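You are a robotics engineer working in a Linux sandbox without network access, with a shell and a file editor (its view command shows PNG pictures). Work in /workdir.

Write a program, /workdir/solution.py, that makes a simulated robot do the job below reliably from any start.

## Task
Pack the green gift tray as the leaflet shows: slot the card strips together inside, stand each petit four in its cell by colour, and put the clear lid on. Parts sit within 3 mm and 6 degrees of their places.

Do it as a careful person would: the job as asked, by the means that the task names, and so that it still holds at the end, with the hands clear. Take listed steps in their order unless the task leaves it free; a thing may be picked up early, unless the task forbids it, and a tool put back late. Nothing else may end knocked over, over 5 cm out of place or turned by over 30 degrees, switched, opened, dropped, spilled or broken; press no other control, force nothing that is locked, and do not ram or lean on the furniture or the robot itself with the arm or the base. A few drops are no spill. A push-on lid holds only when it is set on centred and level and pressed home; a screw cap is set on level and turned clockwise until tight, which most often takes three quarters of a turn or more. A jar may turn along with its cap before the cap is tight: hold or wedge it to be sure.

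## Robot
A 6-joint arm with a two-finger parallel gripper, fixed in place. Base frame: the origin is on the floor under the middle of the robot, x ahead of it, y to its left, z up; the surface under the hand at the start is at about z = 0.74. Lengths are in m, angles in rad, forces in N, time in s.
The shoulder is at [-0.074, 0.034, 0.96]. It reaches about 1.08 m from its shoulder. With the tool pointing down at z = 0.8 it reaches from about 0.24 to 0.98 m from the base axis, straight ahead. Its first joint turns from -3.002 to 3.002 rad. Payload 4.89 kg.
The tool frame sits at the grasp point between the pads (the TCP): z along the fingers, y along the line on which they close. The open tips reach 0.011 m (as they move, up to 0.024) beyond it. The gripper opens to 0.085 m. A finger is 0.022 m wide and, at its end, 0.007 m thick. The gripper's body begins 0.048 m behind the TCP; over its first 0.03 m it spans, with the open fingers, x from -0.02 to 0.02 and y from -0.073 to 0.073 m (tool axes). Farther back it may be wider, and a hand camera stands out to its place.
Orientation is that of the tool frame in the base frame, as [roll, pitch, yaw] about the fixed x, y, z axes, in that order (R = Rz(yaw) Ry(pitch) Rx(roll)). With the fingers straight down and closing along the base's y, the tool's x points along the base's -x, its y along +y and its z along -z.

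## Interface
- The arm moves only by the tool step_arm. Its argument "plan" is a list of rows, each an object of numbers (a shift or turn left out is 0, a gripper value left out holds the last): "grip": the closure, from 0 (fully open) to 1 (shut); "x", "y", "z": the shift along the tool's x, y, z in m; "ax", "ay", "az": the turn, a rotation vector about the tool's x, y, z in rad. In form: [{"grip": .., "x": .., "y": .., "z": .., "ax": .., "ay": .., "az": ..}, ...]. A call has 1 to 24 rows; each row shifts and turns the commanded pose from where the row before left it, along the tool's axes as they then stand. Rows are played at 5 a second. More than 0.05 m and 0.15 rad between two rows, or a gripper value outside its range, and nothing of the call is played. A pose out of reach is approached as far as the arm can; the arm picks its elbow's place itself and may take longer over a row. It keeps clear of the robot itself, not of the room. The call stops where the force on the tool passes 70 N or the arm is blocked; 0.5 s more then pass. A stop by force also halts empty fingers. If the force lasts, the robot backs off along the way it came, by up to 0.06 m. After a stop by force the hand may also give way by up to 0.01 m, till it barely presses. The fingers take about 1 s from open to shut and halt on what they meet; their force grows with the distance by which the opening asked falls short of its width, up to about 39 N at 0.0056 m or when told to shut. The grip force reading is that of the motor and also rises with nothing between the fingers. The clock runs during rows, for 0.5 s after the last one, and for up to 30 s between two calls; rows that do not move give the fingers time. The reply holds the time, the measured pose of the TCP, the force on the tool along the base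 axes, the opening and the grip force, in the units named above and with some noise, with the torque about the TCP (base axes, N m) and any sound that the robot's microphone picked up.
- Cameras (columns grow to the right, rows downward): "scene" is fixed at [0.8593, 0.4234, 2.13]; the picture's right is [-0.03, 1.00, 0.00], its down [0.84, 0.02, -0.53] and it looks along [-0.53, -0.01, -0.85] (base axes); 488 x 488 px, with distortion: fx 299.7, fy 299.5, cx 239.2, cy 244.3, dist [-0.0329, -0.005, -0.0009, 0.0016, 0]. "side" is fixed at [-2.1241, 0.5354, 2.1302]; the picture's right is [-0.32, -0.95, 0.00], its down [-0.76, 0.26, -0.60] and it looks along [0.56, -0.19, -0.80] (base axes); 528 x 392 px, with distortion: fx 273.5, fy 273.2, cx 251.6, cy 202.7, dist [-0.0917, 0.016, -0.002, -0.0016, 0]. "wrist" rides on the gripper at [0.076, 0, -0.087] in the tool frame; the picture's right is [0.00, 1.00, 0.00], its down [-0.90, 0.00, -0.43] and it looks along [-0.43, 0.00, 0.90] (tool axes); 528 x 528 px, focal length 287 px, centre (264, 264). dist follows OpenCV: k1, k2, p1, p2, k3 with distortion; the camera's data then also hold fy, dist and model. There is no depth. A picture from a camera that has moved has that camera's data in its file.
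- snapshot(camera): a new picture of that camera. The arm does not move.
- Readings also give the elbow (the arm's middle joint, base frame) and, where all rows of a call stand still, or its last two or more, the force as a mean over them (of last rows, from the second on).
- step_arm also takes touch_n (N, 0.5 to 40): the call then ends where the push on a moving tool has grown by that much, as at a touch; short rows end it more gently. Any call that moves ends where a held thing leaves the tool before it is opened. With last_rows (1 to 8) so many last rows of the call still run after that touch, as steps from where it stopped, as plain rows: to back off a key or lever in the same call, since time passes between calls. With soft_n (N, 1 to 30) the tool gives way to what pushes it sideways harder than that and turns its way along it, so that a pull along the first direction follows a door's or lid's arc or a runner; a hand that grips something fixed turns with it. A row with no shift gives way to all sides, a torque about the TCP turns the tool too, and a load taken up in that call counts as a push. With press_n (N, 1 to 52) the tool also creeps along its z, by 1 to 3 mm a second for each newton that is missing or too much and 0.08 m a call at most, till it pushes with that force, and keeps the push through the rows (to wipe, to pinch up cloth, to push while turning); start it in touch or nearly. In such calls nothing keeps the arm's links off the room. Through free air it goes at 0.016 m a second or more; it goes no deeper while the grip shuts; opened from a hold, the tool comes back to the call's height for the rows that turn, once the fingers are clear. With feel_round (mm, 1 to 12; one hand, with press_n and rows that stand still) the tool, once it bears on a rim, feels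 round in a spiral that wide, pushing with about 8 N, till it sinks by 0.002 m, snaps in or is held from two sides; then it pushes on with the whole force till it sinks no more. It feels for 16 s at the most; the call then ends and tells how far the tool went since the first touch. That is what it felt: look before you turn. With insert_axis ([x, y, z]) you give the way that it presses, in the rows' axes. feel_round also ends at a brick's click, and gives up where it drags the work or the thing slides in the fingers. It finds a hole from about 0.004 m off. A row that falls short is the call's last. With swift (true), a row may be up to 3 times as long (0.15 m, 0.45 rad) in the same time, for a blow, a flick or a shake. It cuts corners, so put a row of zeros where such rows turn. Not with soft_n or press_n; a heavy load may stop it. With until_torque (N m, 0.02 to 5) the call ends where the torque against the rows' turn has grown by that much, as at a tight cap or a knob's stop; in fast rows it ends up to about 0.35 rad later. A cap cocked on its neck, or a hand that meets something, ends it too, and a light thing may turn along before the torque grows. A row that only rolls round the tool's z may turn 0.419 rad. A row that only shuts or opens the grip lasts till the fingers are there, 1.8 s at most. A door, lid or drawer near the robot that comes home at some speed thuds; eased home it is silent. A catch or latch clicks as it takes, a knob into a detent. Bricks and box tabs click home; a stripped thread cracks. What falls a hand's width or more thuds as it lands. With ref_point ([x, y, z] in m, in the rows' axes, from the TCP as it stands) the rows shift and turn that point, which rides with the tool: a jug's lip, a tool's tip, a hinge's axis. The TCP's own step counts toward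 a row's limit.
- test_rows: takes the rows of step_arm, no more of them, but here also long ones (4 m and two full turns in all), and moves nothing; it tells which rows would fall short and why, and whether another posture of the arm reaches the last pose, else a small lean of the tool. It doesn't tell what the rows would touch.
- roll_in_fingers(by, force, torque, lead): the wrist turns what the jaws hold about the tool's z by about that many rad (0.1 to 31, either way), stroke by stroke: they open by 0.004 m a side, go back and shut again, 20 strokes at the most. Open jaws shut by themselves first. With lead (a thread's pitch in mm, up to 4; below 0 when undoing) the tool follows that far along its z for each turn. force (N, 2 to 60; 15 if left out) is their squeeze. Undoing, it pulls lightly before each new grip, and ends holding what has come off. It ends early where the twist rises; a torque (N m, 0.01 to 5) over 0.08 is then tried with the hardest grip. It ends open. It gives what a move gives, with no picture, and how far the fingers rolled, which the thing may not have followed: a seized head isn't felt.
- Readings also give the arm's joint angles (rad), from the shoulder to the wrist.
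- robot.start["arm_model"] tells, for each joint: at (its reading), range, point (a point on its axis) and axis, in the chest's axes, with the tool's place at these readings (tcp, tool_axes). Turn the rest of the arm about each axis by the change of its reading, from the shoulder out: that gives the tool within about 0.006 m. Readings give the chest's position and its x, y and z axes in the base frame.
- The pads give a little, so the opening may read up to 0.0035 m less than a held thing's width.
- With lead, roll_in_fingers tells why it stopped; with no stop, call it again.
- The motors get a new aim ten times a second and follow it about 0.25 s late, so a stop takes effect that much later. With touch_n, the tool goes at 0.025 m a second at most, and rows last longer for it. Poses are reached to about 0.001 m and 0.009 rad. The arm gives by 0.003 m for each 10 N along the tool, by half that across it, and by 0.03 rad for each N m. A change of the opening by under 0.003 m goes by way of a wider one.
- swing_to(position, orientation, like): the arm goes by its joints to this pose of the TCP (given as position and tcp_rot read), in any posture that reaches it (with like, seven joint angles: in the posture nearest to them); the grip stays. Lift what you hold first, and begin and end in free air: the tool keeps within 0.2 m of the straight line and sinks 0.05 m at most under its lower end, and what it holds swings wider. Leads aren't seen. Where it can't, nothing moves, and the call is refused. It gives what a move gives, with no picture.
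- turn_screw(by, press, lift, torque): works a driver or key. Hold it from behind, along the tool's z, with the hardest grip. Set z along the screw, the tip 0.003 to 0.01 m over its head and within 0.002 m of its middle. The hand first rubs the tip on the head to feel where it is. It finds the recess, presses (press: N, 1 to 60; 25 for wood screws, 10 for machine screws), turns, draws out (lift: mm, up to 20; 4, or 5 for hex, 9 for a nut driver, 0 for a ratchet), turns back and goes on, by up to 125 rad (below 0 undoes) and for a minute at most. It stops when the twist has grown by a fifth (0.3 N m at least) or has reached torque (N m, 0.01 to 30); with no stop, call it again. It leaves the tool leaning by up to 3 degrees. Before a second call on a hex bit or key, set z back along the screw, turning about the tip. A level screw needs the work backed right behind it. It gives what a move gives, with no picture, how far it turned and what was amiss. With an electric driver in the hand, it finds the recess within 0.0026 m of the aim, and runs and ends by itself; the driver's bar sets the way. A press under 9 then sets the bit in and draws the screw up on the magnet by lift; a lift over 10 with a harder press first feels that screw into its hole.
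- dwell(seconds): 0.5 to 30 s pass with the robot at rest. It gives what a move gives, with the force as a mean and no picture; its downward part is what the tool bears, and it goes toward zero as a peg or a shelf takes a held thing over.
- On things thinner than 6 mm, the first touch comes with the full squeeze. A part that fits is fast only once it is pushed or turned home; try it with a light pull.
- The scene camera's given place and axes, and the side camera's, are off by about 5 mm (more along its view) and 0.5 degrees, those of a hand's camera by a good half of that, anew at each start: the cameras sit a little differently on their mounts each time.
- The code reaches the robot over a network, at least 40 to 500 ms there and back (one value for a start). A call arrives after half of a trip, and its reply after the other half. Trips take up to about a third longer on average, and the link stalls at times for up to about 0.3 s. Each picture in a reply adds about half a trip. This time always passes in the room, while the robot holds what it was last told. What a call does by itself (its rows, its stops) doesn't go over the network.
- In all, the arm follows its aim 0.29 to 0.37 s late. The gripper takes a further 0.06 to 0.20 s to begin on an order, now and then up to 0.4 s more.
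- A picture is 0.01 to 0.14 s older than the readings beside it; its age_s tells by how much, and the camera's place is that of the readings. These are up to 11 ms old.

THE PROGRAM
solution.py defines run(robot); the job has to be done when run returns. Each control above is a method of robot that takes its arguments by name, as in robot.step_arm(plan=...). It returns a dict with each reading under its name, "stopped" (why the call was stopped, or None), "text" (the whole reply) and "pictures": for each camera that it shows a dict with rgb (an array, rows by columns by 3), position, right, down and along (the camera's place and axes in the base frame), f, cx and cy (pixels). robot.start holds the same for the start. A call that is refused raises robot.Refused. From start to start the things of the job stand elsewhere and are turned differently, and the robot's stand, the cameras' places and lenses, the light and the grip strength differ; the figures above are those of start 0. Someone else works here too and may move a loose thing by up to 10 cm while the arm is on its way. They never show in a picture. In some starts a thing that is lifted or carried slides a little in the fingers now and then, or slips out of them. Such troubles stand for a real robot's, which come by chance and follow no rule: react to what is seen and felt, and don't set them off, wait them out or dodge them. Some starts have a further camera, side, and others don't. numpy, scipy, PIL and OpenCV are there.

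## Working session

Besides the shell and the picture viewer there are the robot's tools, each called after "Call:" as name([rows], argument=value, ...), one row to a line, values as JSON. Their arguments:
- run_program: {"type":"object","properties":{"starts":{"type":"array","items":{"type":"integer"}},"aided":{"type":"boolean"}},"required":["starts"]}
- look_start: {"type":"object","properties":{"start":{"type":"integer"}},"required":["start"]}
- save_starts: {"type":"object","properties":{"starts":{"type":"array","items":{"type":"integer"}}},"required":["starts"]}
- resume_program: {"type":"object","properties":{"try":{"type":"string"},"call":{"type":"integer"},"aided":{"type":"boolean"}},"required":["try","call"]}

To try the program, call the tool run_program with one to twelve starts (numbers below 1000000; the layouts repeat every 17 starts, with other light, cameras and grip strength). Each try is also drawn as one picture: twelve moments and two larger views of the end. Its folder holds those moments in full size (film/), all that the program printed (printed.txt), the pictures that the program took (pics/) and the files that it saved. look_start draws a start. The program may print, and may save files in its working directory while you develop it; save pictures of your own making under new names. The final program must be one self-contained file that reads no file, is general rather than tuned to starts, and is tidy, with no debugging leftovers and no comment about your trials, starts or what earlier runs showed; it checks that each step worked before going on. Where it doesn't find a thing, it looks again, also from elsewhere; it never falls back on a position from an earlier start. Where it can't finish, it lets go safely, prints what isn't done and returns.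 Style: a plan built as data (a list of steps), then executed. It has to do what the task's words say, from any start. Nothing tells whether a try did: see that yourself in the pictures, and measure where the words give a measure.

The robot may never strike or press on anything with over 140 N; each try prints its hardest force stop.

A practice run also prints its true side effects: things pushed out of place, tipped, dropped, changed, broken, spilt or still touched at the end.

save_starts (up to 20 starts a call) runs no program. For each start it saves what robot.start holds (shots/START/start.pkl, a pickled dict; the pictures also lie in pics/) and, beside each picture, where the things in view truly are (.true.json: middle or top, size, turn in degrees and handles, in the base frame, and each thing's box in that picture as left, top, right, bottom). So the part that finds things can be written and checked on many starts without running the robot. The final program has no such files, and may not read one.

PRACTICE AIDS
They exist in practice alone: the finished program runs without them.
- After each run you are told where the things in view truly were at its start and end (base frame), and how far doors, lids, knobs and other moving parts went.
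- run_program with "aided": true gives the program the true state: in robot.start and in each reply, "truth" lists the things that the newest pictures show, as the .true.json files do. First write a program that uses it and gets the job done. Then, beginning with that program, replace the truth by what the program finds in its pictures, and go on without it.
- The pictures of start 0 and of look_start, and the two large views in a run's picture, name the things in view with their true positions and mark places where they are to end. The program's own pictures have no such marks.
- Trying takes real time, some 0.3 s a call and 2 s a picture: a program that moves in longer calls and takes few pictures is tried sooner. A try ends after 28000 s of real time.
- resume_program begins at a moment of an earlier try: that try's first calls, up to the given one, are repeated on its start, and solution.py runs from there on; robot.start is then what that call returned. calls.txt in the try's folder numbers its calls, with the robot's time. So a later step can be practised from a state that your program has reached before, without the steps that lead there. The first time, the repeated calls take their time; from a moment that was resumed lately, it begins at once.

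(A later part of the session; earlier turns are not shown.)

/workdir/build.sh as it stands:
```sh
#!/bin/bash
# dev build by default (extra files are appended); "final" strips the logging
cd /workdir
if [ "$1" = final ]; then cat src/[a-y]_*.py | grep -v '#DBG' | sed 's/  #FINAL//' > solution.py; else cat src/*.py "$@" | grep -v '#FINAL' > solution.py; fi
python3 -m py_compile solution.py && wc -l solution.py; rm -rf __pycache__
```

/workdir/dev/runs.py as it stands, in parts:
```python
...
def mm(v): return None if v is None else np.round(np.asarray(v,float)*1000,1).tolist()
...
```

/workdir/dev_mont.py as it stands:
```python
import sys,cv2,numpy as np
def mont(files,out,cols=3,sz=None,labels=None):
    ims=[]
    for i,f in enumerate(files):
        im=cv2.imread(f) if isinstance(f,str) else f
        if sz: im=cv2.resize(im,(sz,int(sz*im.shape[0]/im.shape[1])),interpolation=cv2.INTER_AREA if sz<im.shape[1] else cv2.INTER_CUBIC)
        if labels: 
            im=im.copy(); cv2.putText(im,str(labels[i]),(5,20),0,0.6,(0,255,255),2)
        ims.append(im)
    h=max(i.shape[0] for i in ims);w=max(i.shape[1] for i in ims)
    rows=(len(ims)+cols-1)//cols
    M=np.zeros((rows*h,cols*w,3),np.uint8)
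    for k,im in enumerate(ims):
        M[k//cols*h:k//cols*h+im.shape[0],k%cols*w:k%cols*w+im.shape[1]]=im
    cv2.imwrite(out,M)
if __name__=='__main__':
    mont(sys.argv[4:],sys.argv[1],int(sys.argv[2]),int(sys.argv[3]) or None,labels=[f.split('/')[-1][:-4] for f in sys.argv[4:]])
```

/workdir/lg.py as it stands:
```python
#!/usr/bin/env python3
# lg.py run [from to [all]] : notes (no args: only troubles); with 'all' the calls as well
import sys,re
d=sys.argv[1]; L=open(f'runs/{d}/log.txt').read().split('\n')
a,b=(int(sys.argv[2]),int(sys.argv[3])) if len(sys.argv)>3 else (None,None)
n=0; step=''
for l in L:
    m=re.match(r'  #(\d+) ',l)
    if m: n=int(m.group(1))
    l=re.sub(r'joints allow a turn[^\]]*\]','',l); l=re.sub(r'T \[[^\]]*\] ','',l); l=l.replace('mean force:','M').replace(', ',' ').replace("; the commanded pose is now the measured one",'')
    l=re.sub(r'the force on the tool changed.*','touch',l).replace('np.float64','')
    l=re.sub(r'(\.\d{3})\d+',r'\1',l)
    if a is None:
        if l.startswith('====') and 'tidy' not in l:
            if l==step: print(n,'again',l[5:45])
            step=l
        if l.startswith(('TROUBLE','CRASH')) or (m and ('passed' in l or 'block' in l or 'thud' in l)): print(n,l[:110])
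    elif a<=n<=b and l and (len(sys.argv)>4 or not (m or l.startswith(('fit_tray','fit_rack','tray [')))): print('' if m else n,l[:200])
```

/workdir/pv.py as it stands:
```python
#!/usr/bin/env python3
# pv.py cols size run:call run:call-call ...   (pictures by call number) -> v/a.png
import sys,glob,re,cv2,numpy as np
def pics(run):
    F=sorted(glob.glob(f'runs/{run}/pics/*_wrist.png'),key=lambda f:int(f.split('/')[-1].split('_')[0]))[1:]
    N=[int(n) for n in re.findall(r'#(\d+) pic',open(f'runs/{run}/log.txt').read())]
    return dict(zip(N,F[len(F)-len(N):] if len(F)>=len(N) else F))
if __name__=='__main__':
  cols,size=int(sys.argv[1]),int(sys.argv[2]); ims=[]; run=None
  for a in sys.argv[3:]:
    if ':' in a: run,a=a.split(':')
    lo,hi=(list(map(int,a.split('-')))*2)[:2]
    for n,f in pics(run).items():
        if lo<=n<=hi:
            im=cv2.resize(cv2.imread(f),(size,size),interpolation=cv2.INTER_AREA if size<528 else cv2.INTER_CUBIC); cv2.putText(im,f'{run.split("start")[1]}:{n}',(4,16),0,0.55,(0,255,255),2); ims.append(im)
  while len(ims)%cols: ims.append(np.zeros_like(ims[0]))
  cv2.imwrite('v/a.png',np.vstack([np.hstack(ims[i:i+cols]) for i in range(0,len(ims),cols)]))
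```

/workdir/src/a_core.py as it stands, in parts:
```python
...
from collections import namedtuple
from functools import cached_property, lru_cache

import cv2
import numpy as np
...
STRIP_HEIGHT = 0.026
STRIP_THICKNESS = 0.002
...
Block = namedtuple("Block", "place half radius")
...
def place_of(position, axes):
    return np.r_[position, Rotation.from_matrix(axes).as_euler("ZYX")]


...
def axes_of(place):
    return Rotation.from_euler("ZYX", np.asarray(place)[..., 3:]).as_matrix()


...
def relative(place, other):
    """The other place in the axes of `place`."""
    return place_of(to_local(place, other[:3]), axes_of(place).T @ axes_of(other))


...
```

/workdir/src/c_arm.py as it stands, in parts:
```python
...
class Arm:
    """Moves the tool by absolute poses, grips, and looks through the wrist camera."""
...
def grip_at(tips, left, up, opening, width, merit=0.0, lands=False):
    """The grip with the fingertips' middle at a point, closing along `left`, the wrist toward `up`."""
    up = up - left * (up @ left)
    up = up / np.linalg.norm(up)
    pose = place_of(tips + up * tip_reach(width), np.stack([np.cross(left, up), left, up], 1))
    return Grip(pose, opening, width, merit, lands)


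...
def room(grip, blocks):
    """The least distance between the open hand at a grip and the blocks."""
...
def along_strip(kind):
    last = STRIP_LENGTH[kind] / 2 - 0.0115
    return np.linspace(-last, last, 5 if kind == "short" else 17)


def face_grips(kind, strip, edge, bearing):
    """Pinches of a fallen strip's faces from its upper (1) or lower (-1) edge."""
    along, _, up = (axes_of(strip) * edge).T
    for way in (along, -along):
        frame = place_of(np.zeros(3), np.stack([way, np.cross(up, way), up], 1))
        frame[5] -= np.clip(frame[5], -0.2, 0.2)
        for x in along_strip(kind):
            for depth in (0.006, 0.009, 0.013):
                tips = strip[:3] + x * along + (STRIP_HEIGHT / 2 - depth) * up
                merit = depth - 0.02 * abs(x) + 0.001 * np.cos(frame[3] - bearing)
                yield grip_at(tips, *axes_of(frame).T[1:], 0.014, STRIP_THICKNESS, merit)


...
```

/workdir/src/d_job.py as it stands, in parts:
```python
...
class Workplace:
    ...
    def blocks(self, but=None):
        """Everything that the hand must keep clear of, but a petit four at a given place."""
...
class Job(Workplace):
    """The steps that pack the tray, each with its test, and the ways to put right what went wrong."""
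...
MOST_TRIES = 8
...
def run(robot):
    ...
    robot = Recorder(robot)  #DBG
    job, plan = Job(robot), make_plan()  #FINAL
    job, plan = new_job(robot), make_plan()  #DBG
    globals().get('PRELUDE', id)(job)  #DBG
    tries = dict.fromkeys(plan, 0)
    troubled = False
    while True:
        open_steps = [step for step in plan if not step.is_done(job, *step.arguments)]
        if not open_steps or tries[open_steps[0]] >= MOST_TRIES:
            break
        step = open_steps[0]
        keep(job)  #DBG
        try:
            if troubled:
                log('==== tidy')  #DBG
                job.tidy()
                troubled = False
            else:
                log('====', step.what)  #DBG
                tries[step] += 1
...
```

```bash
cd /workdir && ./lg.py 016_start4 60 116 all | cut -c1-170; ./pv.py 4 396 016_start4:73-106
```

```text
   #60 t132.2 n3  [324.9 666.6 779.6] [3.141 0.002 -2.33] F [-0.2 -0.5 0.2] w 0.011 0.0 M [0.12 0.0 0.13]
   #61 t134.5 n7  [324.7 666.8 819.1] [3.141 0.002 -2.33] F [0.5 -0.2 0.4] w 0.011 0.1 M [0.13 -0.13 -0.07]
   #62 t137.1 n8  [371.7 584.1 927.9] [3.141 0.002 -2.33] F [0.0 -0.3 -0.4] w 0.011 0.0 M [-0.01 -0.32 -0.06]
   #63 pic
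63 fit_tray 0.93 84 155
63 tray [0.7 0.6 -3.5]
63 inspect [0.4] {}
63   line short [-0.7 6.6]
63 ==== slot in the short strip at -48 mm
   #64 t140.7 n11  [569.0 350.7 1047.6] [3.141 -0.002 -2.271] F [-0.2 -0.5 -0.1] w 0.011 0.1 M [0.12 -0.72 0.31]
   #65 pic
65 fit_rack 1.0
65 rack [555.9 336.5 871.8] ssss
   #66 t144.2 n8  [512.1 314.9 860.4] [3.141 -0.002 -2.271] F [-1.0 0.3 -0.3] w 0.011 0.0 M [0.16 0.16 -0.75]
   #67 pic
67 fit_end 23.5 0.5
   #68 t146.9 n3  [512.2 314.8 860.6] [3.142 -0.002 -2.262] F [0.0 -0.7 0.0] w 0.013 0.0 M [-0.24 0.22 0.06]
   #69 t148.6 n4  [511.6 317.1 809.1] [3.142 -0.002 -2.262] F [0.3 -0.1 -0.1] w 0.013 0.1 M [-0.08 0.49 -0.23]
   #70 t151.2 n8 {'touch_n': 2.5} [512.2 315.8 779.4] [3.142 -0.002 -2.262] F [-0.3 -0.1 0.6] w 0.013 0.1 
70   feel [0.2 -0.8 -1.1 6.7 2.0 -0.4]
70 take short [512.0 316.6 780.5 872.9 0.0 0.0] 0.014 left 0.0
   #71 t153.1 n3  [512.0 315.8 779.3] [3.142 -0.002 -2.262] F [-0.6 0.3 -1.0] w 0.002 14.8 M [-0.32 -0.01 -0.05]
   #72 t155.5 n7  [511.8 315.6 799.5] [3.142 -0.002 -2.262] F [-0.9 0.2 0.1] w 0.002 15.0 M [0.2 0.16 -0.07]
   #73 t158.6 n19  [466.4 469.9 851.4] [-3.138 -0.005 -2.297] F [-0.4 -0.2 0.5] w 0.000 17.1 stopped in row 12: the held thing left the tool
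73 TROUBLE stopped in row 12: the held thing left the tool
73 ==== tidy
73 ==== slot in the short strip at -48 mm
   #74 t161.3 n9  [568.4 350.6 1048.3] [-3.14 0.0 -2.271] F [-0.5 0.2 -0.9] w 0.000 16.8 M [0.2 -0.61 0.51]
   #75 pic
75 fit_rack 0.92
75 rack [556.1 336.3 872.2] sss
   #76 t164.8 n3  [568.4 350.6 1048.3] [-3.14 0.0 -2.271] F [-0.9 0.4 -0.5] w 0.085 0.0 M [0.14 0.06 0.07]
   #77 t169.5 n19  [467.5 445.8 850.6] [3.14 0.0 -0.187] F [-0.5 -0.4 1.0] w 0.085 0.1 M [-0.3 0.15 0.02]
   #78 pic
   #79 t174.7 n19  [436.5 435.2 849.1] [-3.138 0.0 -2.286] F [-1.3 -0.9 -0.1] w 0.085 0.0 M [0.05 -0.14 -0.35]
   #80 pic
   #81 t179.8 n19  [444.7 467.8 850.0] [-3.141 0.0 1.901] F [-0.4 0.1 -0.6] w 0.085 0.0 M [0.06 0.0 -0.13]
   #82 pic
82 fit 3 short [448.9 450.1 760.0] [0.0 0.0 0.0] up [0.0 0.0 1.0] 0.0
   #83 t185.1 n19  [449.7 448.3 999.9] [3.141 0.004 -2.29] F [-0.1 -0.3 0.1] w 0.085 0.1 M [-0.13 0.16 0.16]
   #84 pic
84 slots [np.float32(0.724) np.float32(1.0)]
84 fit 1 short [472.2 360.1 758.2] [50.0 -3.0 -108.0] up [-0.72 0.63 -0.31] 0.257
   #85 t191.3 n18  [491.8 353.2 848.3] [3.14 -0.001 -0.325] F [0.1 0.2 -0.5] w 0.085 0.1 M [0.27 -0.1 -0.1]
   #86 pic
   #87 t196.5 n19  [457.3 345.5 849.2] [-3.138 0.0 -2.423] F [-0.4 0.2 0.4] w 0.085 0.1 M [0.0 0.24 -0.15]
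   #88 pic
   #89 t201.7 n19  [469.6 376.6 849.3] [-3.138 0.003 1.761] F [0.5 0.9 -0.3] w 0.085 0.2 M [-0.1 -0.13 0.0]
   #90 pic
90 slots [np.float32(3.0) np.float32(2.286)]
90 fit 3 short [472.7 360.4 754.0] [50.0 -0.0 -93.0] up [-0.76 0.65 -0.05] 0.239
   #91 t207.9 n3  [469.6 376.6 849.3] [-3.138 0.004 1.758] F [0.4 -0.3 -0.7] w 0.036 0.1 M [-0.1 -0.05 0.15]
   #92 t213.5 n23  [469.2 360.9 800.6] [-3.093 0.003 -2.278] F [0.0 1.2 0.2] w 0.036 0.2 M [0.29 0.31 -0.13]
   #93 t217.2 n15 {'touch_n': 2.5} [471.8 358.6 775.7] [-3.093 0.003 -2.278] F [-0.6 0.3 0.4] w 0.036 0.1 stopped in row 15: touch
93 take short [471.9 361.1 776.4 868.4 -2.8 -49.3] 0.036 left 2.2
   #94 t219.1 n3  [472.0 358.7 776.9] [-3.091 0.004 -2.28] F [0.3 0.2 2.8] w 0.026 20.7 M [-0.05 -0.43 2.89]
   #95 t221.5 n7  [472.8 359.4 796.2] [-3.093 0.004 -2.278] F [0.1 0.8 -0.7] w 0.026 20.9 M [-0.16 -0.08 0.21]
   #96 t225.6 n16  [533.7 164.8 797.4] [-3.14 -0.002 -2.274] F [-0.7 -0.5 -0.3] w 0.025 21.3 M [0.48 0.01 -0.3]
   #97 t229.1 n15 {'touch_n': 2} [532.3 166.8 777.9] [-3.14 0.0 -2.276] F [0.4 0.3 0.2] w 0.025 20.7 stopped in row 14: touch
97 set_down 0.4
   #98 t231.2 n3  [532.4 167.4 777.8] [-3.14 -0.001 -2.276] F [0.3 0.0 0.4] w 0.038 0.2 M [0.05 -0.19 0.02]
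   #99 t233.6 n7  [532.8 167.0 817.5] [-3.14 -0.001 -2.276] F [0.3 0.4 0.1] w 0.038 0.0 M [-0.42 0.05 -0.01]
   #100 t235.9 n3  [532.9 167.0 817.5] [-3.14 -0.001 -2.276] F [0.8 0.3 0.5] w 0.085 0.0 M [0.07 0.0 0.0]
   #101 t240.2 n17  [549.3 156.0 847.9] [3.14 0.0 -0.698] F [-0.6 0.6 -0.2] w 0.085 0.0 M [0.01 0.25 0.03]
   #102 pic
   #103 t245.4 n19  [515.0 161.9 849.8] [-3.136 0.0 -2.798] F [0.3 0.1 0.1] w 0.085 0.1 M [-0.04 -0.22 -0.25]
   #104 pic
   #105 t250.6 n19  [536.8 187.6 848.9] [3.14 0.002 1.379] F [-0.1 0.6 0.6] w 0.085 0.1 M [-0.05 0.09 -0.02]
   #106 pic
106 slots [np.float32(2.985) np.float32(2.180)]
106 fit 3 short [535.4 167.2 747.6] [-130.0 0.0 61.0] up [-0.67 0.56 0.49] 0.211
106 TROUBLE there is no room to grip the fallen strip
106 ==== tidy
106 ==== slot in the short strip at -48 mm
   #107 t259.8 n23  [569.7 348.8 1049.5] [3.141 -0.003 -2.27] F [0.6 -0.4 -0.3] w 0.085 0.0 M [0.09 0.03 0.24]
   #108 pic
108 fit_rack 0.96
108 rack [555.0 336.9 869.5] sss
   #109 t262.0 n3  [569.8 348.8 1049.6] [3.141 -0.002 -2.273] F [0.0 0.0 -0.1] w 0.085 0.1 M [0.06 -0.11 0.33]
   #110 t266.0 n15  [548.1 155.2 847.1] [-3.14 -0.002 -0.705] F [-0.2 -0.2 -0.2] w 0.085 0.0 M [0.0 -0.31 -0.19]
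   #111 pic
   #112 t271.1 n19  [515.1 161.3 848.3] [-3.138 0.0 -2.803] F [0.3 0.2 -0.6] w 0.085 0.0 M [0.0 0.23 0.03]
   #113 pic
   #114 t276.3 n19  [537.8 188.0 847.9] [-3.136 0.003 1.382] F [-0.3 -0.2 -0.4] w 0.085 0.1 M [0.34 -0.07 -0.13]
   #115 pic
115 slots [np.float32(2.997) np.float32(2.210)]
115 fit 3 short [535.5 167.4 747.6] [-130.0 1.0 60.0] up [-0.68 0.55 0.49] 0.213
115 TROUBLE there is no room to grip the fallen strip
115 ==== tidy
115 ==== slot in the short strip at -48 mm
   #116 t284.5 n23  [569.1 350.8 1047.0] [-3.138 0.002 -2.276] F [0.0 0.5 0.5] w 0.085 0.0 M [0.21 0.41 0.14]
```

View /workdir/v/a.png

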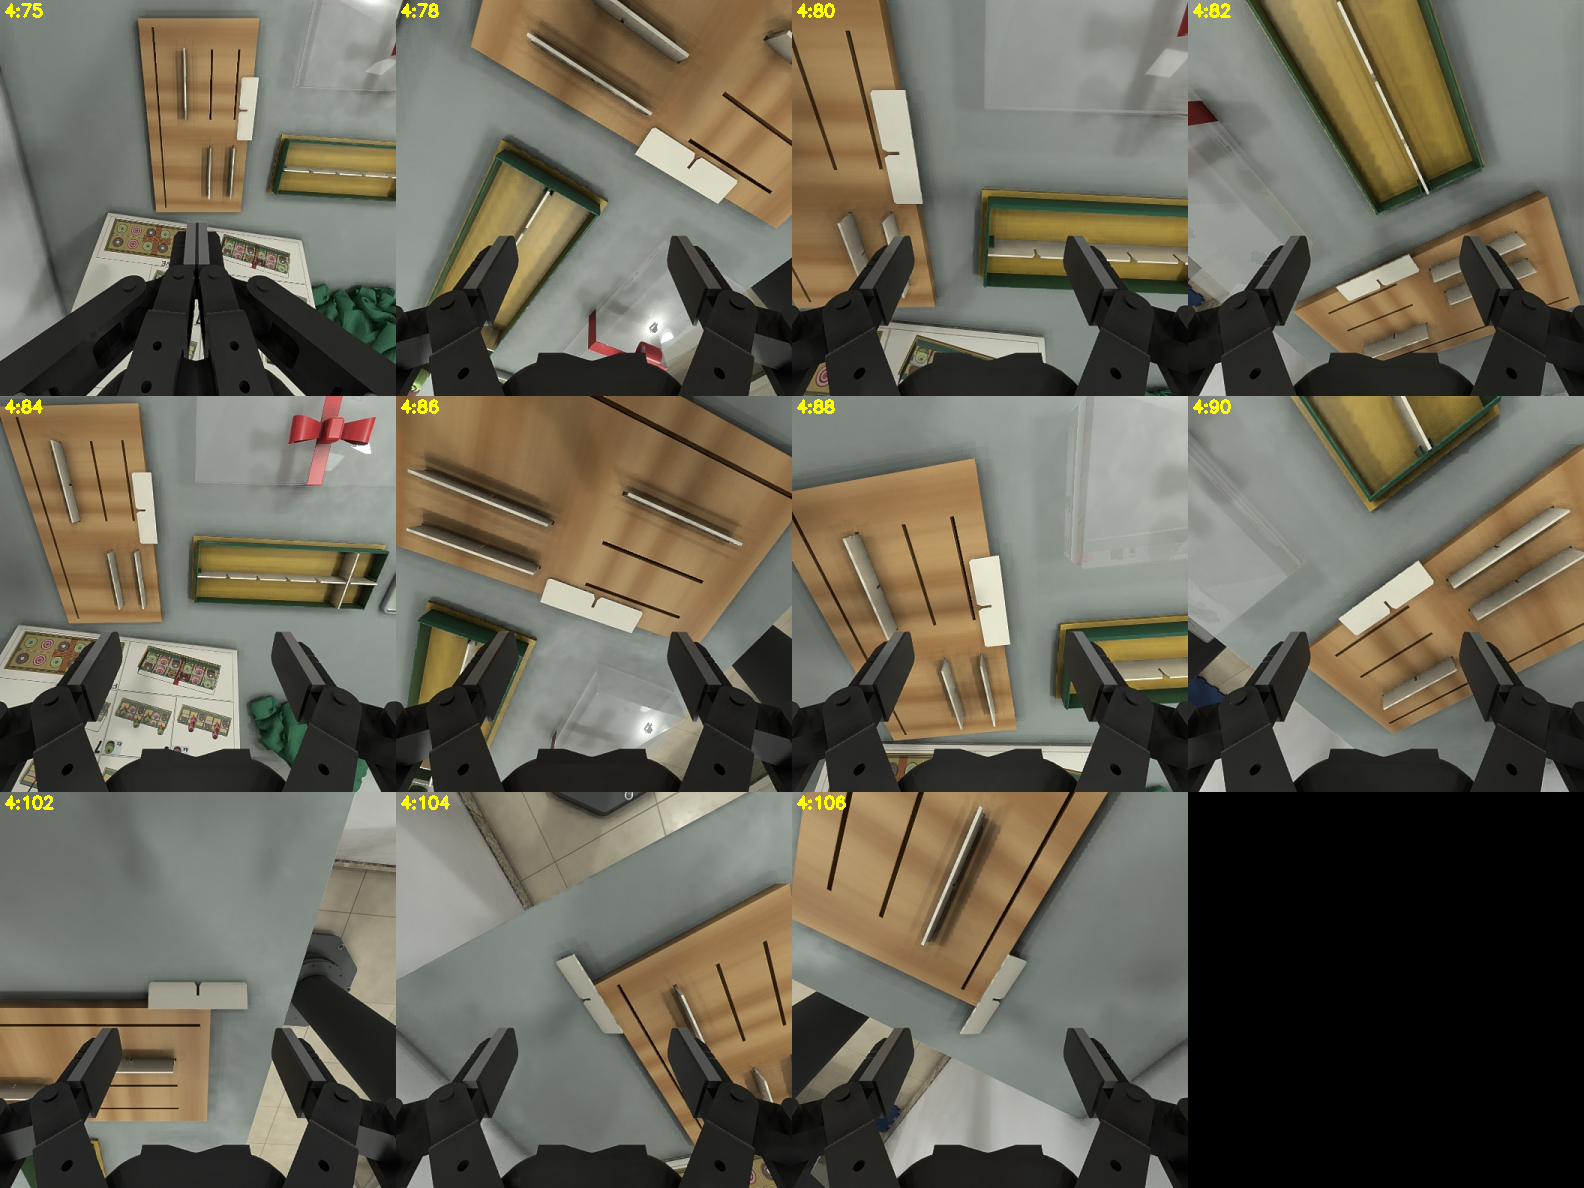

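```bash
cd /workdir && ./rs.py 016_start4 | tail -3 | cut -c1-300; cat rs.py; cat > dev/t_pinch.py <<'EOF'
exec(open('dev/runs.py').read())
def state(run, call):
    f=open(f'runs/{run}/states.pkl','rb'); S=[]
    try:
        while 1: S.append(pickle.load(f))
    except EOFError: pass
    n,j,a=[s for s in S if s[0]<=call][-1]
    job,arm=Job.__new__(Job),Arm.__new__(Arm); vars(job).update(j); vars(arm).update(a); job.arm=arm; job.table=Block(*job.table)
    return job
if __name__=='__main__':
  job=state('016_start4',116)
  strip=np.r_[0.5354,0.1672,0.7476,np.radians([-130,0,61])]
  B=job.blocks()
  print(mm(relative(job.rack,strip)))
  for g in list(face_grips('short',strip,1,0.3))[:30]:
    r=[room(g,[b]) for b in B]; print(mm(relative(job.rack,g.pose)), np.argmin(r), mm(min(r)), len(B))
EOF
python3 dev/t_pinch.py
```

```text
[0, 23, 43, 63, 73, 106, 115, 124, 133, 142, 151]
#!/usr/bin/env python3
# rs.py RUN CALL -> dev/resume.py holding the state kept at that call
import sys,pickle,base64
f=open(f'runs/{sys.argv[1]}/states.pkl','rb'); S={}
while True:
    try: s=pickle.load(f); S.setdefault(s[0],s)
    except EOFError: break
if len(sys.argv)<3: print(list(S))
else: open('dev/resume.py','w').write('RESUME = %r\n'%base64.b64encode(pickle.dumps(S[int(sys.argv[2])])))
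[-142.3, -94.5, 7.6, -3138.4, 0.0, 1064.7]
[-106.4, -70.0, 26.6, -3138.4, -0.0, 864.7] 23 -11.8 26
[-106.4, -72.6, 25.1, -3138.4, -0.0, 864.7] 23 -13.3 26
[-106.4, -76.1, 23.2, -3138.4, -0.0, 864.7] 23 -15.2 26
[-124.4, -70.1, 26.6, -3138.4, -0.0, 864.7] 23 -11.8 26
[-124.4, -72.7, 25.1, -3138.4, -0.0, 864.7] 23 -13.3 26
[-124.4, -76.2, 23.2, -3138.4, -0.0, 864.7] 23 -15.2 26
[-142.4, -70.1, 26.6, -3138.4, -0.0, 864.7] 23 -11.8 26
[-142.4, -72.7, 25.1, -3138.4, -0.0, 864.7] 23 -13.3 26
[-142.4, -76.2, 23.2, -3138.4, -0.0, 864.7] 23 -15.2 26
[-160.4, -70.2, 26.6, -3138.4, -0.0, 864.7] 23 -11.8 26
[-160.4, -72.8, 25.1, -3138.4, -0.0, 864.7] 23 -13.3 26
[-160.4, -76.3, 23.2, -3138.4, -0.0, 864.7] 23 -15.2 26
[-178.4, -70.2, 26.6, -3138.4, -0.0, 864.7] 21 -0.0 26
[-178.4, -72.9, 25.1, -3138.4, -0.0, 864.7] 21 -1.5 26
[-178.4, -76.4, 23.2, -3138.4, -0.0, 864.7] 21 -3.4 26
[-106.4, -70.0, 26.6, 3.2, 0.0, -864.7] 23 -11.8 26
[-106.4, -72.6, 25.1, 3.2, 0.0, -864.7] 23 -13.3 26
[-106.4, -76.1, 23.2, 3.2, 0.0, -864.7] 23 -15.2 26
[-124.4, -70.1, 26.6, 3.2, 0.0, -864.7] 23 -11.8 26
[-124.4, -72.7, 25.1, 3.2, 0.0, -864.7] 23 -13.3 26
[-124.4, -76.2, 23.2, 3.2, 0.0, -864.7] 23 -15.2 26
[-142.4, -70.1, 26.6, 3.2, 0.0, -864.7] 23 -11.8 26
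[-142.4, -72.7, 25.1, 3.2, 0.0, -864.7] 23 -13.3 26
[-142.4, -76.2, 23.2, 3.2, 0.0, -864.7] 23 -15.2 26
[-160.4, -70.2, 26.6, 3.2, 0.0, -864.7] 23 -11.8 26
[-160.4, -72.8, 25.1, 3.2, 0.0, -864.7] 23 -13.3 26
[-160.4, -76.3, 23.2, 3.2, 0.0, -864.7] 23 -15.2 26
[-178.4, -70.2, 26.6, 3.2, 0.0, -864.7] 21 -0.0 26
[-178.4, -72.9, 25.1, 3.2, 0.0, -864.7] 21 -1.5 26
[-178.4, -76.4, 23.2, 3.2, 0.0, -864.7] 21 -3.4 26
```

```bash
cd /workdir && python3 - <<'EOF'
def sub(path, old, new):
    s = open(path).read(); assert s.count(old) == 1, (path, old, s.count(old)); open(path, 'w').write(s.replace(old, new))
sub('src/c_arm.py', '''    for way in (along, -along):
        frame = place_of(np.zeros(3), np.stack([way, np.cross(up, way), up], 1))
        frame[5] -= np.clip(frame[5], -0.2, 0.2)
        for x in along_strip(kind):
            for depth in (0.006, 0.009, 0.013):
                tips = strip[:3] + x * along + (STRIP_HEIGHT / 2 - depth) * up
                merit = depth - 0.02 * abs(x) + 0.001 * np.cos(frame[3] - bearing)
                yield grip_at(tips, *axes_of(frame).T[1:], 0.014, STRIP_THICKNESS, merit)
''', '''    for way, slack in product((along, -along), (0.2, 0.4, 0.6)):
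        frame = place_of(np.zeros(3), np.stack([way, np.cross(up, way), up], 1))
        frame[5] -= np.clip(frame[5], -slack, slack)
        for x, depth in product(along_strip(kind), (0.006, 0.009, 0.013)):
            tips = strip[:3] + x * along + (STRIP_HEIGHT / 2 - depth) * up
            merit = depth - 0.02 * abs(x) - 0.01 * slack + 0.001 * np.cos(frame[3] - bearing)
            yield grip_at(tips, *axes_of(frame).T[1:], 0.014, STRIP_THICKNESS, merit)
''')
sub('src/a_core.py', "from functools import cached_property, lru_cache\n", "from functools import cached_property, lru_cache\nfrom itertools import product\n")
sub('src/d_job.py', '''        if not open_steps or tries[open_steps[0]] >= MOST_TRIES:
            break
''', '''        if not open_steps or tries[open_steps[0]] >= MOST_TRIES:
            break
        if globals().get('STOP', lambda j: 0)(job): break  #DBG
''')
EOF
echo 'def STOP(job): return len(job.slotted) >= 3' > dev/x_stop.py
./rs.py 016_start4 106 && ./build.sh dev/resume.py dev/x_stop.py; ./lg.py 016_start3 170 376 | cut -c1-170
```

```text
1689 solution.py
170   feel [-0.3 0.2 1.6 -0.0 -3.0 -1.6]
170 take brown [166.1 661.0 791.8 1411.6 0.0 0.0] 0.044 left 0.0
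174 in hand 1 [0.1 0.2 -1.4 -0.0 -27.6 0.0] 1.0
174   level [-0.3 0.2 -0.8 0.0 -0.0 0.0] 1.0
175 TROUBLE stopped in row 3: the held thing left the tool
175 ==== tidy
177 inspect [-0.8 12.0 7.1 -0.9 13.2 -267.2] {(2 1): ('b' [-0.6 0.1]) (4 1): None}
181 rack [621.1 200.1 990.3] 
188 fit 3 brown [505.1 386.3 760.2] [-150.0 -50.0 90.0] up [-0.49 0.87 0.0] 0.097
194   feel [-0.7 0.7 0.6 0.5 0.0 0.6]
194 take brown [508.3 389.8 787.3 -742.1 0.0 0.0] 0.042 left 0.0
196 TROUBLE the fingers did not get the brown one
196 ==== tidy
197 ==== slot in the short strip at 96 mm
200   feel [-1.3 0.9 0.3 -5.1 0.0 3.6]
204 inspect [-1.6 11.7 6.0 -3.4 10.9 -16.0] {(2 1): ('b' [-0.5 0.2]) (4 1): None}
204 ==== stand a brown petit four at (120 24) mm
209 ring brown [68.1 701.0 772.3] 1.0
212   feel [-0.4 0.6 0.1 1.4 1.0 -1.6]
212 take brown [68.1 701.0 787.3 1559.2 0.0 0.0] 0.044 left 0.0
217 in hand 1 [0.6 0.1 -1.7 -0.1 -46.3 0.0] 0.958
217   level [-0.3 0.2 -0.5 -0.0 -0.0 0.0] 0.944
219   feel [-0.8 -0.5 0.1 -1.1 1.0 -1.6]
219 lower 0.0 drop 4.4
223 inspect [-0.4 12.4 6.8 -1.0 19.0 -15.2] {(2 1): ('b' [-0.6 0.2]) (4 1): None (5 1): ('b' [0.5 0.1])}
223 ==== stand a brown petit four at (-120 -24) mm
228 ring brown [120.0 830.7 772.0] 1.0
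231   feel [-0.3 -1.0 -0.5 -3.1 1.0 -0.6]
231 take brown [120.0 830.7 787.1 1498.7 0.0 0.0] 0.044 left 0.0
235 in hand 1 [0.3 0.1 -2.9 0.0 -40.1 -0.0] 0.986
235   level [-0.3 0.1 -2.1 0.0 -0.0 -0.0] 0.986
237   feel [-0.3 0.8 -0.8 2.7 1.0 -0.4]
237 lower 0.0 drop 3.4
241 inspect [0.5 13.9 7.8 -3.1 25.7 -14.2] {(2 1): ('b' [-0.6 0.1]) (4 1): None (5 1): ('b' [0.5 0.1]) (0 0): ('b' [-0.9 1.2])}
241 ==== stand a brown petit four at (24 -24) mm
249 survey [426.0 422.0 740.0 -733.0 0.0 0.0] [618.0 202.0 740.0 977.4 0.0 0.0] [317.0 317.0 783.4 -837.8 0.0 0.0] [('pink' [165.0 578.0]) ('pink' [73.0 491.0]) ('pink' [
251 rack [621.0 200.3 990.5] 
258 fit 3 brown [426.0 422.0 760.0] [0.0 0.0 0.0] up [0.0 0.0 1.0] 0.0
260 fit 1 brown [511.2 396.1 754.1] [-68.0 -56.0 -59.0] up [0.63 0.72 0.29] 0.106
266 fit 3 brown [503.8 394.8 759.2] [42.0 39.0 -94.0] up [-0.7 0.71 -0.05] 0.097
272 take brown [503.6 394.5 787.3 -733.0 0.0 0.0] 0.042 left 0.7
275 TROUBLE stopped in row 14: the held thing left the tool
275 ==== tidy
278 inspect [-2.0 11.9 6.8 -2.2 8.5 -13.3] {(2 1): ('b' [-0.6 0.2]) (5 1): ('b' [0.4 -0.2]) (0 0): ('b' [-0.8 1.5])}
282 rack [621.0 200.1 990.0] 
289 fit 3 brown [579.9 200.1 760.0] [0.0 0.0 0.0] up [0.0 0.0 1.0] 0.0
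291 fit 1 brown [538.0 262.8 754.2] [140.0 -51.0 80.0] up [0.74 0.67 0.11] 0.201
297 fit 3 brown [538.3 261.9 754.7] [138.0 -24.0 85.0] up [0.69 0.71 0.08] 0.160
300   feel [-0.5 1.9 -0.5 -7.5 -3.0 1.9]
300 take brown [537.1 260.6 779.7 -771.1 0.0 78.7] 0.044 left 0.0
302 TROUBLE the fingers did not get the brown one
302 ==== tidy
303 ==== stand a brown petit four at (24 -24) mm
311 survey [422.0 426.0 740.0 -733.0 0.0 0.0] [618.0 202.0 740.0 977.4 0.0 0.0] [317.0 317.0 783.4 -837.8 0.0 0.0] [('pink' [73.0 491.0]) ('pink' [165.0 578.0]) ('pink' [
313 rack [621.1 200.2 990.5] 
320 fit 3 brown [422.0 426.0 760.0] [0.0 0.0 0.0] up [0.0 0.0 1.0] 0.0
322 fit 1 brown [538.9 261.0 754.0] [-175.0 -46.0 139.0] up [-0.59 0.6 -0.53] 0.182
328 fit 3 brown [538.0 260.8 754.9] [-50.0 42.0 -94.0] up [0.73 0.68 -0.05] 0.158
331   feel [-0.9 0.2 -1.2 -9.0 4.0 1.8]
331 take brown [538.9 261.7 782.9 -826.5 0.0 -52.4] 0.044 left 0.0
335 set_down -0.2
344 fit 3 brown [600.1 150.1 769.8] [-122.0 6.0 88.0] up [-0.85 0.53 0.03] 0.120
348   feel [-0.2 0.5 -1.5 -1.3 -3.0 6.6]
348 take brown [587.6 158.0 780.4 2583.9 960.0 -0.0] 0.046 left 0.0
353 set_down 3.2
362 fit 3 brown [601.9 147.5 770.8] [177.0 0.0 4.0] up [0.0 0.07 1.0] 0.113
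367 ring brown [601.9 148.4 785.8] 1.0
370   feel [-0.5 0.9 -0.8 -3.8 -2.0 0.4]
370 take brown [601.9 148.4 800.9 267.4 0.0 0.0] 0.044 left 0.0
374 in hand 1 [1.0 0.1 -1.4 -0.2 -48.6 0.0] 0.944
374   level [0.2 0.1 -0.4 -0.0 -0.0 0.0] 0.944
376   feel [0.3 0.3 -1.3 4.6 3.0 -3.6]
376 lower 0.0 drop 5.1
```

Call:
resume_program(try="016_start4", call=106, aided=true)

```text
start 4: the program ran to its end; ended at 651 s after 143 calls; force stops 0; side effects: none; picture: runs/017_start4/film.png
truly, at the start (base frame, m): green gift tray middle [0.373, 0.581, 0.752], turned -44.0 degrees; long card strip middle [0.605, 0.294, 0.759], turned 50.0 degrees; short card strip middle [0.465, 0.321, 0.759], turned 50.0 degrees; short card strip middle [0.495, 0.295, 0.759], turned 50.0 degrees; short card strip middle [0.526, 0.27, 0.759], turned 50.0 degrees; short card strip middle [0.555, 0.428, 0.759], turned 50.0 degrees; short card strip middle [0.585, 0.403, 0.759], turned 50.0 degrees; brown chocolate petit four middle [-0.1, 0.772, 0.757], turned 150.0 degrees; pink raspberry petit four middle [-0.007, 0.638, 0.757], turned 131.0 degrees; green pistachio petit four middle [0.075, 0.549, 0.757], turned 2.0 degrees; brown chocolate petit four middle [-0.035, 0.838, 0.757], turned -37.0 degrees; pink raspberry petit four middle [0.095, 0.718, 0.761], turned -45.0 degrees; green pistachio petit four middle [0.138, 0.675, 0.761], turned -45.0 degrees; green pistachio petit four middle [0.18, 0.718, 0.761], turned -45.0 degrees; pink raspberry petit four middle [0.138, 0.76, 0.761], turned -45.0 degrees; brown chocolate petit four middle [0.095, 0.803, 0.761], turned -45.0 degrees
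truly, at the end (base frame, m): green gift tray middle [0.375, 0.581, 0.752], turned -44.0 degrees; long card strip middle [0.375, 0.581, 0.757], turned -44.0 degrees; short card strip middle [0.56, 0.149, 0.741], turned 43.0 degrees; short card strip middle [0.525, 0.271, 0.759], turned 50.0 degrees; short card strip middle [0.554, 0.429, 0.759], turned 50.0 degrees; short card strip middle [0.585, 0.403, 0.759], turned 50.0 degrees; brown chocolate petit four middle [-0.1, 0.772, 0.757], turned 150.0 degrees; pink raspberry petit four middle [-0.007, 0.638, 0.757], turned 131.0 degrees; green pistachio petit four middle [0.075, 0.549, 0.757], turned 2.0 degrees; brown chocolate petit four middle [-0.035, 0.838, 0.757], turned -37.0 degrees; pink raspberry petit four middle [0.095, 0.718, 0.761], turned -45.0 degrees; green pistachio petit four middle [0.138, 0.675, 0.761], turned -45.0 degrees; green pistachio petit four middle [0.18, 0.718, 0.761], turned -45.0 degrees; pink raspberry petit four middle [0.138, 0.76, 0.761], turned -45.0 degrees; brown chocolate petit four middle [0.095, 0.803, 0.761], turned -45.0 degrees; green pistachio petit four middle [0.223, 0.76, 0.761], turned -45.0 degrees
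Not done: slot in the short strip at -48 mm; slot in the short strip at 0 mm; slot in the short strip at 48 mm; slot in the short strip at 96 mm; stand a brown petit four at (-24, 24) mm; stand a brown petit four at (120, 24) mm; stand a brown petit four at (-120, -24) mm; stand a brown petit four at (24, -24) mm; stand a pink petit four at (-72, 24) mm; stand a pink petit four at (72, 24) mm; stand a pink petit four at (-72, -24) mm; stand a pink petit four at (72, -24) mm; stand a green petit four at (-120, 24) mm; stand a green petit four at (24, 24) mm; stand a green petit four at (-24, -24) mm; stand a green petit four at (120, -24) mm; put the lid on
tries {'slot in the short strip at -48 mm': 8}
```

```bash
cd /workdir && ./lg.py 017_start4 106 175 all | cut -c1-150 | grep -v "^ *#.*pic"
```

```text
   #107 t252.5 n1  [536.8 187.6 848.9] [3.14 0.002 1.379] F [0.3 0.4 0.6] w 0.085 0.0 M [-0.28 0.0 -0.06]
107 mount [0.7 -1.4 0.7 -0.8 0.5 -1.7] [374.8 581.5 740.0 -765.2 0.0 0.0] 0
107 offset [0.0 -0.9 0.0]
107 ==== slot in the short strip at -48 mm
   #108 t258.0 n23  [570.2 350.8 1049.1] [3.138 -0.002 -2.274] F [-0.3 0.0 -0.8] w 0.085 0.1 M [-0.18 -0.18 0.14]
109 fit_rack 0.96
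109 rack [555.8 336.8 869.3] sss
   #110 t260.3 n3  [570.2 350.7 1049.1] [3.138 -0.002 -2.274] F [-0.7 0.4 0.4] w 0.085 0.0 M [-0.1 -0.27 -0.07]
   #111 t264.2 n15  [549.1 155.2 847.3] [3.14 0.004 -0.702] F [0.7 -0.2 -0.1] w 0.085 0.0 M [0.04 -0.48 0.06]
   #113 t269.4 n19  [515.3 162.5 848.1] [-3.142 0.002 -2.799] F [0.9 -0.4 -0.1] w 0.085 0.0 M [-0.32 0.12 -0.01]
   #115 t274.6 n19  [538.0 188.2 848.4] [-3.138 0.0 1.379] F [0.6 0.6 -0.3] w 0.085 0.1 M [0.18 -0.25 0.31]
116 slots [np.float32(2.994) np.float32(2.197)]
116 fit 3 short [535.4 167.4 747.5] [-130.0 1.0 61.0] up [-0.68 0.55 0.49] 0.213
   #117 t280.8 n3  [538.0 188.2 848.4] [-3.138 0.0 1.379] F [0.7 -0.8 1.0] w 0.014 0.0 M [-0.04 0.06 -0.17]
   #118 t286.6 n24  [490.3 155.3 848.1] [-2.683 0.025 -2.269] F [0.5 -0.5 0.1] w 0.014 0.1 
   #119 t288.5 n5  [488.1 155.6 797.0] [-2.683 0.023 -2.269] F [0.2 -0.4 0.2] w 0.014 0.2 M [0.3 0.27 -0.1]
   #120 t291.1 n8 {'touch_n': 2.5} [499.4 147.6 769.7] [-2.684 0.023 -2.269] F [-0.5 0.2 -0.5] w 0.014 0.1 
120   feel [0.2 -2.2 -2.0 -7.3 0.9 -1.6]
120 take short [499.2 149.8 771.7 879.9 -23.9 -456.0] 0.014 left 0.0
   #121 t293.0 n3  [499.6 147.4 771.5] [-2.676 0.022 -2.269] F [1.6 -1.1 6.2] w 0.005 17.9 M [1.03 -0.49 3.5]
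   #122 t295.3 n3  [499.3 147.2 771.2] [-2.678 0.019 -2.269] F [-0.6 -0.7 0.3] w 0.014 0.1 M [0.21 -0.25 0.66]
122 TROUBLE the fingers did not get the short one
122 ==== tidy
   #123 t297.4 n6  [501.1 147.6 850.1] [-2.688 0.025 -2.269] F [0.4 -0.2 -0.2] w 0.014 0.0 M [-0.25 -0.11 0.18]
123 ==== slot in the short strip at -48 mm
   #124 t300.4 n10  [571.1 352.9 1048.1] [-3.141 0.002 -2.276] F [0.3 0.7 0.3] w 0.014 0.1 M [-0.39 0.54 0.51]
125 fit_rack 0.96
125 rack [555.5 336.8 868.8] sss
   #126 t303.6 n3  [571.1 352.8 1048.1] [-3.141 0.002 -2.276] F [0.8 -0.5 -0.2] w 0.084 0.1 M [0.1 0.04 -0.1]
   #127 t307.6 n15  [547.6 155.9 849.5] [3.141 -0.004 -0.7] F [-0.2 0.5 -0.3] w 0.084 0.1 M [-0.09 -0.21 -0.05]
   #129 t312.8 n19  [514.4 163.0 848.1] [-3.14 -0.002 -2.801] F [-0.5 0.0 0.1] w 0.084 0.1 M [-0.27 -0.26 0.05]
   #131 t317.9 n19  [537.3 187.2 848.6] [3.142 0.002 1.382] F [0.6 0.9 0.5] w 0.084 0.1 M [0.07 0.13 -0.05]
132 slots [np.float32(2.978) np.float32(2.115)]
132 fit 3 short [534.8 167.0 747.4] [-130.0 1.0 60.0] up [-0.67 0.56 0.5] 0.209
   #133 t324.2 n3  [537.6 188.0 848.8] [3.142 0.002 1.384] F [0.1 0.6 0.0] w 0.014 0.0 M [0.03 0.01 -0.11]
   #134 t330.0 n24  [490.7 155.6 848.3] [-2.688 0.014 -2.278] F [0.6 -0.1 1.2] w 0.014 0.1 
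   #135 t331.9 n5  [491.9 152.3 795.4] [-2.688 0.016 -2.279] F [-0.3 0.4 -0.2] w 0.014 0.1 M [0.15 0.18 -0.18]
   #136 t334.4 n8 {'touch_n': 2.5} [499.6 147.1 768.6] [-2.688 0.016 -2.279] F [0.0 0.3 0.2] w 0.014 0.1 
136   feel [-1.2 -1.3 -1.9 -5.2 -3.7 -2.7]
136 take short [500.8 148.4 770.5 867.8 -12.3 -450.9] 0.014 left 0.0
   #137 t336.4 n3  [500.8 146.6 771.1] [-2.679 0.016 -2.28] F [0.6 -0.7 7.4] w 0.005 18.8 M [1.17 -0.92 4.66]
   #138 t338.6 n3  [500.9 146.3 771.3] [-2.678 0.014 -2.281] F [-0.5 0.0 0.9] w 0.014 0.1 M [0.49 -0.26 0.82]
138 TROUBLE the fingers did not get the short one
138 ==== tidy
   #139 t341.0 n7  [500.3 148.2 850.3] [-2.686 0.01 -2.281] F [0.4 0.4 0.0] w 0.014 0.0 M [0.01 0.07 0.04]
139 ==== slot in the short strip at -48 mm
   #140 t344.0 n10  [569.4 353.5 1050.9] [-3.142 -0.004 -2.276] F [-0.4 0.5 0.0] w 0.014 0.1 M [-0.36 0.66 0.56]
141 fit_rack 0.96
141 rack [555.5 337.1 868.1] sss
   #142 t347.3 n3  [569.5 353.4 1051.0] [-3.142 -0.004 -2.276] F [-0.1 0.5 0.8] w 0.085 0.0 M [0.13 -0.03 -0.05]
   #143 t351.2 n15  [550.3 155.6 847.3] [3.135 0.003 -0.696] F [-0.1 -0.3 0.7] w 0.085 0.1 M [0.18 -0.13 -0.08]
   #145 t356.3 n19  [515.8 163.5 849.0] [-3.14 0.001 -2.799] F [-0.3 0.0 -1.1] w 0.085 0.0 M [-0.01 -0.22 -0.43]
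   #147 t361.5 n19  [536.7 189.1 848.6] [-3.135 0.004 1.384] F [-0.8 0.2 0.2] w 0.085 0.2 M [0.3 0.05 -0.05]
148 slots [np.float32(2.999) np.float32(2.150)]
148 fit 3 short [535.5 167.1 747.2] [-130.0 1.0 60.0] up [-0.67 0.55 0.5] 0.211
   #149 t367.9 n3  [536.7 189.1 848.6] [-3.135 0.004 1.384] F [-0.9 0.3 -0.7] w 0.014 0.1 M [-0.09 0.08 0.05]
   #150 t373.9 n24  [491.2 154.9 848.3] [-2.695 0.014 -2.267] F [-0.3 0.5 -0.2] w 0.014 0.0 
   #151 t375.8 n5  [492.3 156.8 794.3] [-2.695 0.014 -2.267] F [-0.3 0.2 -0.5] w 0.014 0.0 M [0.25 0.09 0.35]
   #152 t378.3 n8 {'touch_n': 2.5} [500.9 147.3 768.8] [-2.695 0.014 -2.267] F [0.6 -0.7 -0.5] w 0.014 0.0 
152   feel [-0.6 -0.7 -1.5 0.1 1.3 0.9]
152 take short [501.5 148.0 770.3 874.5 -15.3 -447.5] 0.014 left 0.0
   #153 t380.3 n3  [501.6 147.0 771.0] [-2.684 0.016 -2.269] F [1.2 -1.3 5.4] w 0.005 18.7 M [0.99 -1.39 4.19]
   #154 t382.5 n3  [501.6 146.7 771.1] [-2.684 0.014 -2.27] F [0.1 0.0 0.1] w 0.014 0.0 M [0.34 -0.16 0.93]
154 TROUBLE the fingers did not get the short one
154 ==== tidy
   #155 t384.8 n7  [501.7 146.3 848.0] [-2.693 0.01 -2.271] F [-0.9 0.0 -0.7] w 0.014 0.0 M [-0.39 -0.22 -0.24]
155 ==== slot in the short strip at -48 mm
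   #156 t387.8 n10  [569.2 352.8 1048.9] [-3.137 -0.002 -2.274] F [0.5 0.1 -0.4] w 0.014 0.0 M [-0.2 0.47 0.04]
157 fit_rack 1.0
157 rack [555.4 336.9 867.8] sss
   #158 t391.0 n3  [569.2 352.7 1048.9] [3.14 -0.003 -2.274] F [0.3 0.4 0.0] w 0.085 0.1 M [-0.08 -0.13 -0.06]
   #159 t395.1 n15  [548.9 156.8 848.6] [-3.14 -0.002 -0.7] F [-0.5 -0.2 -0.3] w 0.085 0.0 M [0.14 -0.57 -0.17]
   #161 t400.3 n19  [515.0 163.6 849.8] [-3.138 0.002 -2.801] F [-0.1 0.2 0.2] w 0.085 0.1 M [-0.11 0.19 -0.08]
   #163 t405.5 n19  [537.4 190.1 850.4] [-3.138 -0.002 1.381] F [0.5 0.0 -0.3] w 0.085 0.1 M [-0.12 -0.02 0.28]
164 slots [np.float32(2.378) np.float32(1.893)]
164 fit 3 short [538.5 164.9 740.0] [-131.0 0.0 92.0] up [-0.75 0.66 -0.04] 0.204
   #165 t411.8 n3  [537.4 190.1 850.5] [-3.138 -0.002 1.381] F [-0.5 -0.9 -0.3] w 0.036 0.0 M [-0.05 0.07 -0.11]
   #166 t417.5 n24  [512.7 136.1 784.4] [-3.1 -0.002 -2.288] F [0.3 0.2 -0.1] w 0.036 0.0 
   #167 t418.8 n2  [512.7 136.1 784.5] [-3.1 -0.002 -2.29] F [0.3 -0.3 -0.2] w 0.036 0.0 M [0.13 -0.25 0.11]
   #168 t422.5 n15 {'touch_n': 2.5} [514.1 138.2 763.7] [-3.101 -0.002 -2.29] F [-0.6 -1.0 0.5] w 0.036 0.3 stopped in row 14: touch
168 take short [514.1 138.4 762.4 854.5 -1.5 -43.2] 0.036 left 4.3
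   #169 t428.9 n3  [514.3 137.5 765.6] [-3.1 0.0 -2.288] F [0.3 0.6 4.3] w 0.0 11.1 M [-0.14 0.86 4.34]
   #170 t431.4 n3  [514.3 137.5 765.8] [-3.1 0.0 -2.29] F [0.1 0.7 -0.3] w 0.036 0.2 M [0.0 0.18 0.03]
170 TROUBLE the fingers did not get the short one
170 ==== tidy
   #171 t433.8 n7  [513.6 136.4 848.3] [-3.1 0.0 -2.29] F [-1.0 -0.4 -0.7] w 0.036 0.0 M [-0.31 -0.1 0.16]
171 ==== slot in the short strip at -48 mm
   #172 t436.7 n10  [570.4 353.1 1049.2] [-3.137 0.0 -2.274] F [0.0 -0.1 0.1] w 0.036 0.0 M [-0.47 0.61 0.31]
173 fit_rack 1.0
173 rack [555.6 337.2 868.5] sss
   #174 t439.8 n3  [570.5 352.9 1049.1] [3.14 -0.004 -2.275] F [1.0 0.6 -0.1] w 0.084 0.1 M [-0.04 -0.16 0.02]
   #175 t443.7 n15  [550.5 158.0 849.6] [3.14 0.002 -0.703] F [0.0 1.0 0.0] w 0.084 0.1 M [0.24 -0.13 0.03]
```

```bash
cd /workdir && ./lg.py 017_start4 175 260 all | cut -c1-150 | grep -E "fit 3|take|TROUBLE|touch|w 0.0(0|2)|set_down"
```

```text
180 fit 3 short [549.8 155.4 740.1] [50.0 -0.0 -91.0] up [-0.77 0.64 -0.02] 0.248
   #184 t471.0 n15 {'touch_n': 2.5} [525.6 127.2 763.7] [-3.119 0.003 -2.271] F [0.2 0.9 0.5] w 0.035 0.1 stopped in row 15: touch
184 take short [526.3 128.0 762.4 876.6 -5.3 -24.0] 0.036 left 4.3
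186 TROUBLE the fingers did not get the short one
196 fit 3 short [562.2 144.8 740.1] [-145.0 -0.0 90.0] up [-0.58 0.82 -0.01] 0.248
203 fit 3 short [562.4 144.4 740.0] [-144.0 -0.0 88.0] up [-0.58 0.81 0.04] 0.238
   #207 t536.9 n15 {'touch_n': 2.5} [561.7 141.9 763.6] [3.11 -0.005 -2.529] F [0.0 -0.1 0.4] w 0.036 0.5 stopped in row 14: touch
207 take short [562.9 143.8 762.4 623.2 0.5 36.0] 0.036 left 4.2
   #208 t538.8 n3  [562.0 141.6 765.7] [3.112 -0.004 -2.529] F [0.6 -1.0 5.0] w 0.000 11.5 M [0.33 -0.97 3.54]
209 TROUBLE the fingers did not get the short one
219 fit 3 short [555.7 153.9 740.0] [37.0 0.0 -91.0] up [-0.61 0.79 -0.02] 0.246
   #222 t578.0 n15 {'touch_n': 2.5} [527.4 131.8 763.5] [-3.128 -0.012 -2.498] F [-0.3 0.4 0.9] w 0.036 0.1 stopped in row 15: touch
222 take short [527.1 132.5 762.8 654.1 8.6 -16.6] 0.036 left 3.7
   #223 t580.2 n3  [527.0 131.6 765.3] [-3.126 -0.01 -2.498] F [-1.2 1.1 8.1] w 0.000 11.4 M [-1.17 0.33 5.63]
224 TROUBLE the fingers did not get the short one
234 fit 3 short [564.3 143.5 740.0] [40.0 -0.0 -89.0] up [-0.64 0.77 0.01] 0.242
241 fit 3 short [564.2 143.4 740.0] [-140.0 0.0 89.0] up [-0.65 0.76 0.02] 0.240
   #245 t642.1 n15 {'touch_n': 2.5} [564.6 141.8 763.2] [3.128 0.003 -2.456] F [0.1 -0.3 0.3] w 0.035 0.1 stopped in row 15: touch
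245 take short [564.4 143.0 762.5 702.7 -4.8 18.6] 0.036 left 3.8
247 TROUBLE the fingers did not get the short one
```

```bash
cd /workdir && ls runs; grep -n -i "press_n\|flat" dev/ex*.py | head -30; grep -h -B3 -A3 "w 0.02[56]" runs/00[4-9]*/log.txt runs/010*/log.txt 2>/dev/null | grep -v pic | cut -c1-170 | head -60
```

```text
002_start1
003_start15
004_start15
005_start15
006_start0
006_start1
006_start2
006_start3
007_start10
007_start11
007_start12
007_start13
007_start14
007_start16
007_start4
007_start5
007_start6
007_start7
007_start8
007_start9
008_start14
009_start4
009_start9
010_start0
010_start1
010_start2
010_start3
010_start4
010_start9
011_start0
011_start18
011_start21
011_start26
012_start18
013_start35
013_start37
013_start40
013_start45
014_start37
015_start37
016_start1
016_start2
016_start3
016_start4
016_start9
017_start4
```

```bash
cd /workdir && ./rs.py 017_start4; python3 - <<'EOF'
import pickle
f=open('runs/017_start4/truth.pkl','rb')
try:
    while 1:
        n,t=pickle.load(f)
        if n in (116,180,196): print(n,[x for x in t if 'short' in str(x)][0])
except EOFError: pass
EOF
```

```text
[107, 122, 123, 138, 139, 154, 155, 170, 171, 186, 187, 209, 210, 224, 225]
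116 {'name': 'short card strip', 'centre': [0.306, 0.647, 0.757], 'size': [0.095, 0.002, 0.026], 'yaw': 47.0, 'tilt': 0, 'foot_top_z': [0.744, 0.77]}
180 {'name': 'short card strip', 'centre': [0.306, 0.647, 0.757], 'size': [0.095, 0.002, 0.026], 'yaw': 47.0, 'tilt': 0, 'foot_top_z': [0.744, 0.77]}
196 {'name': 'short card strip', 'centre': [0.306, 0.647, 0.757], 'size': [0.095, 0.002, 0.026], 'yaw': 47.0, 'tilt': 0, 'foot_top_z': [0.744, 0.77]}
```

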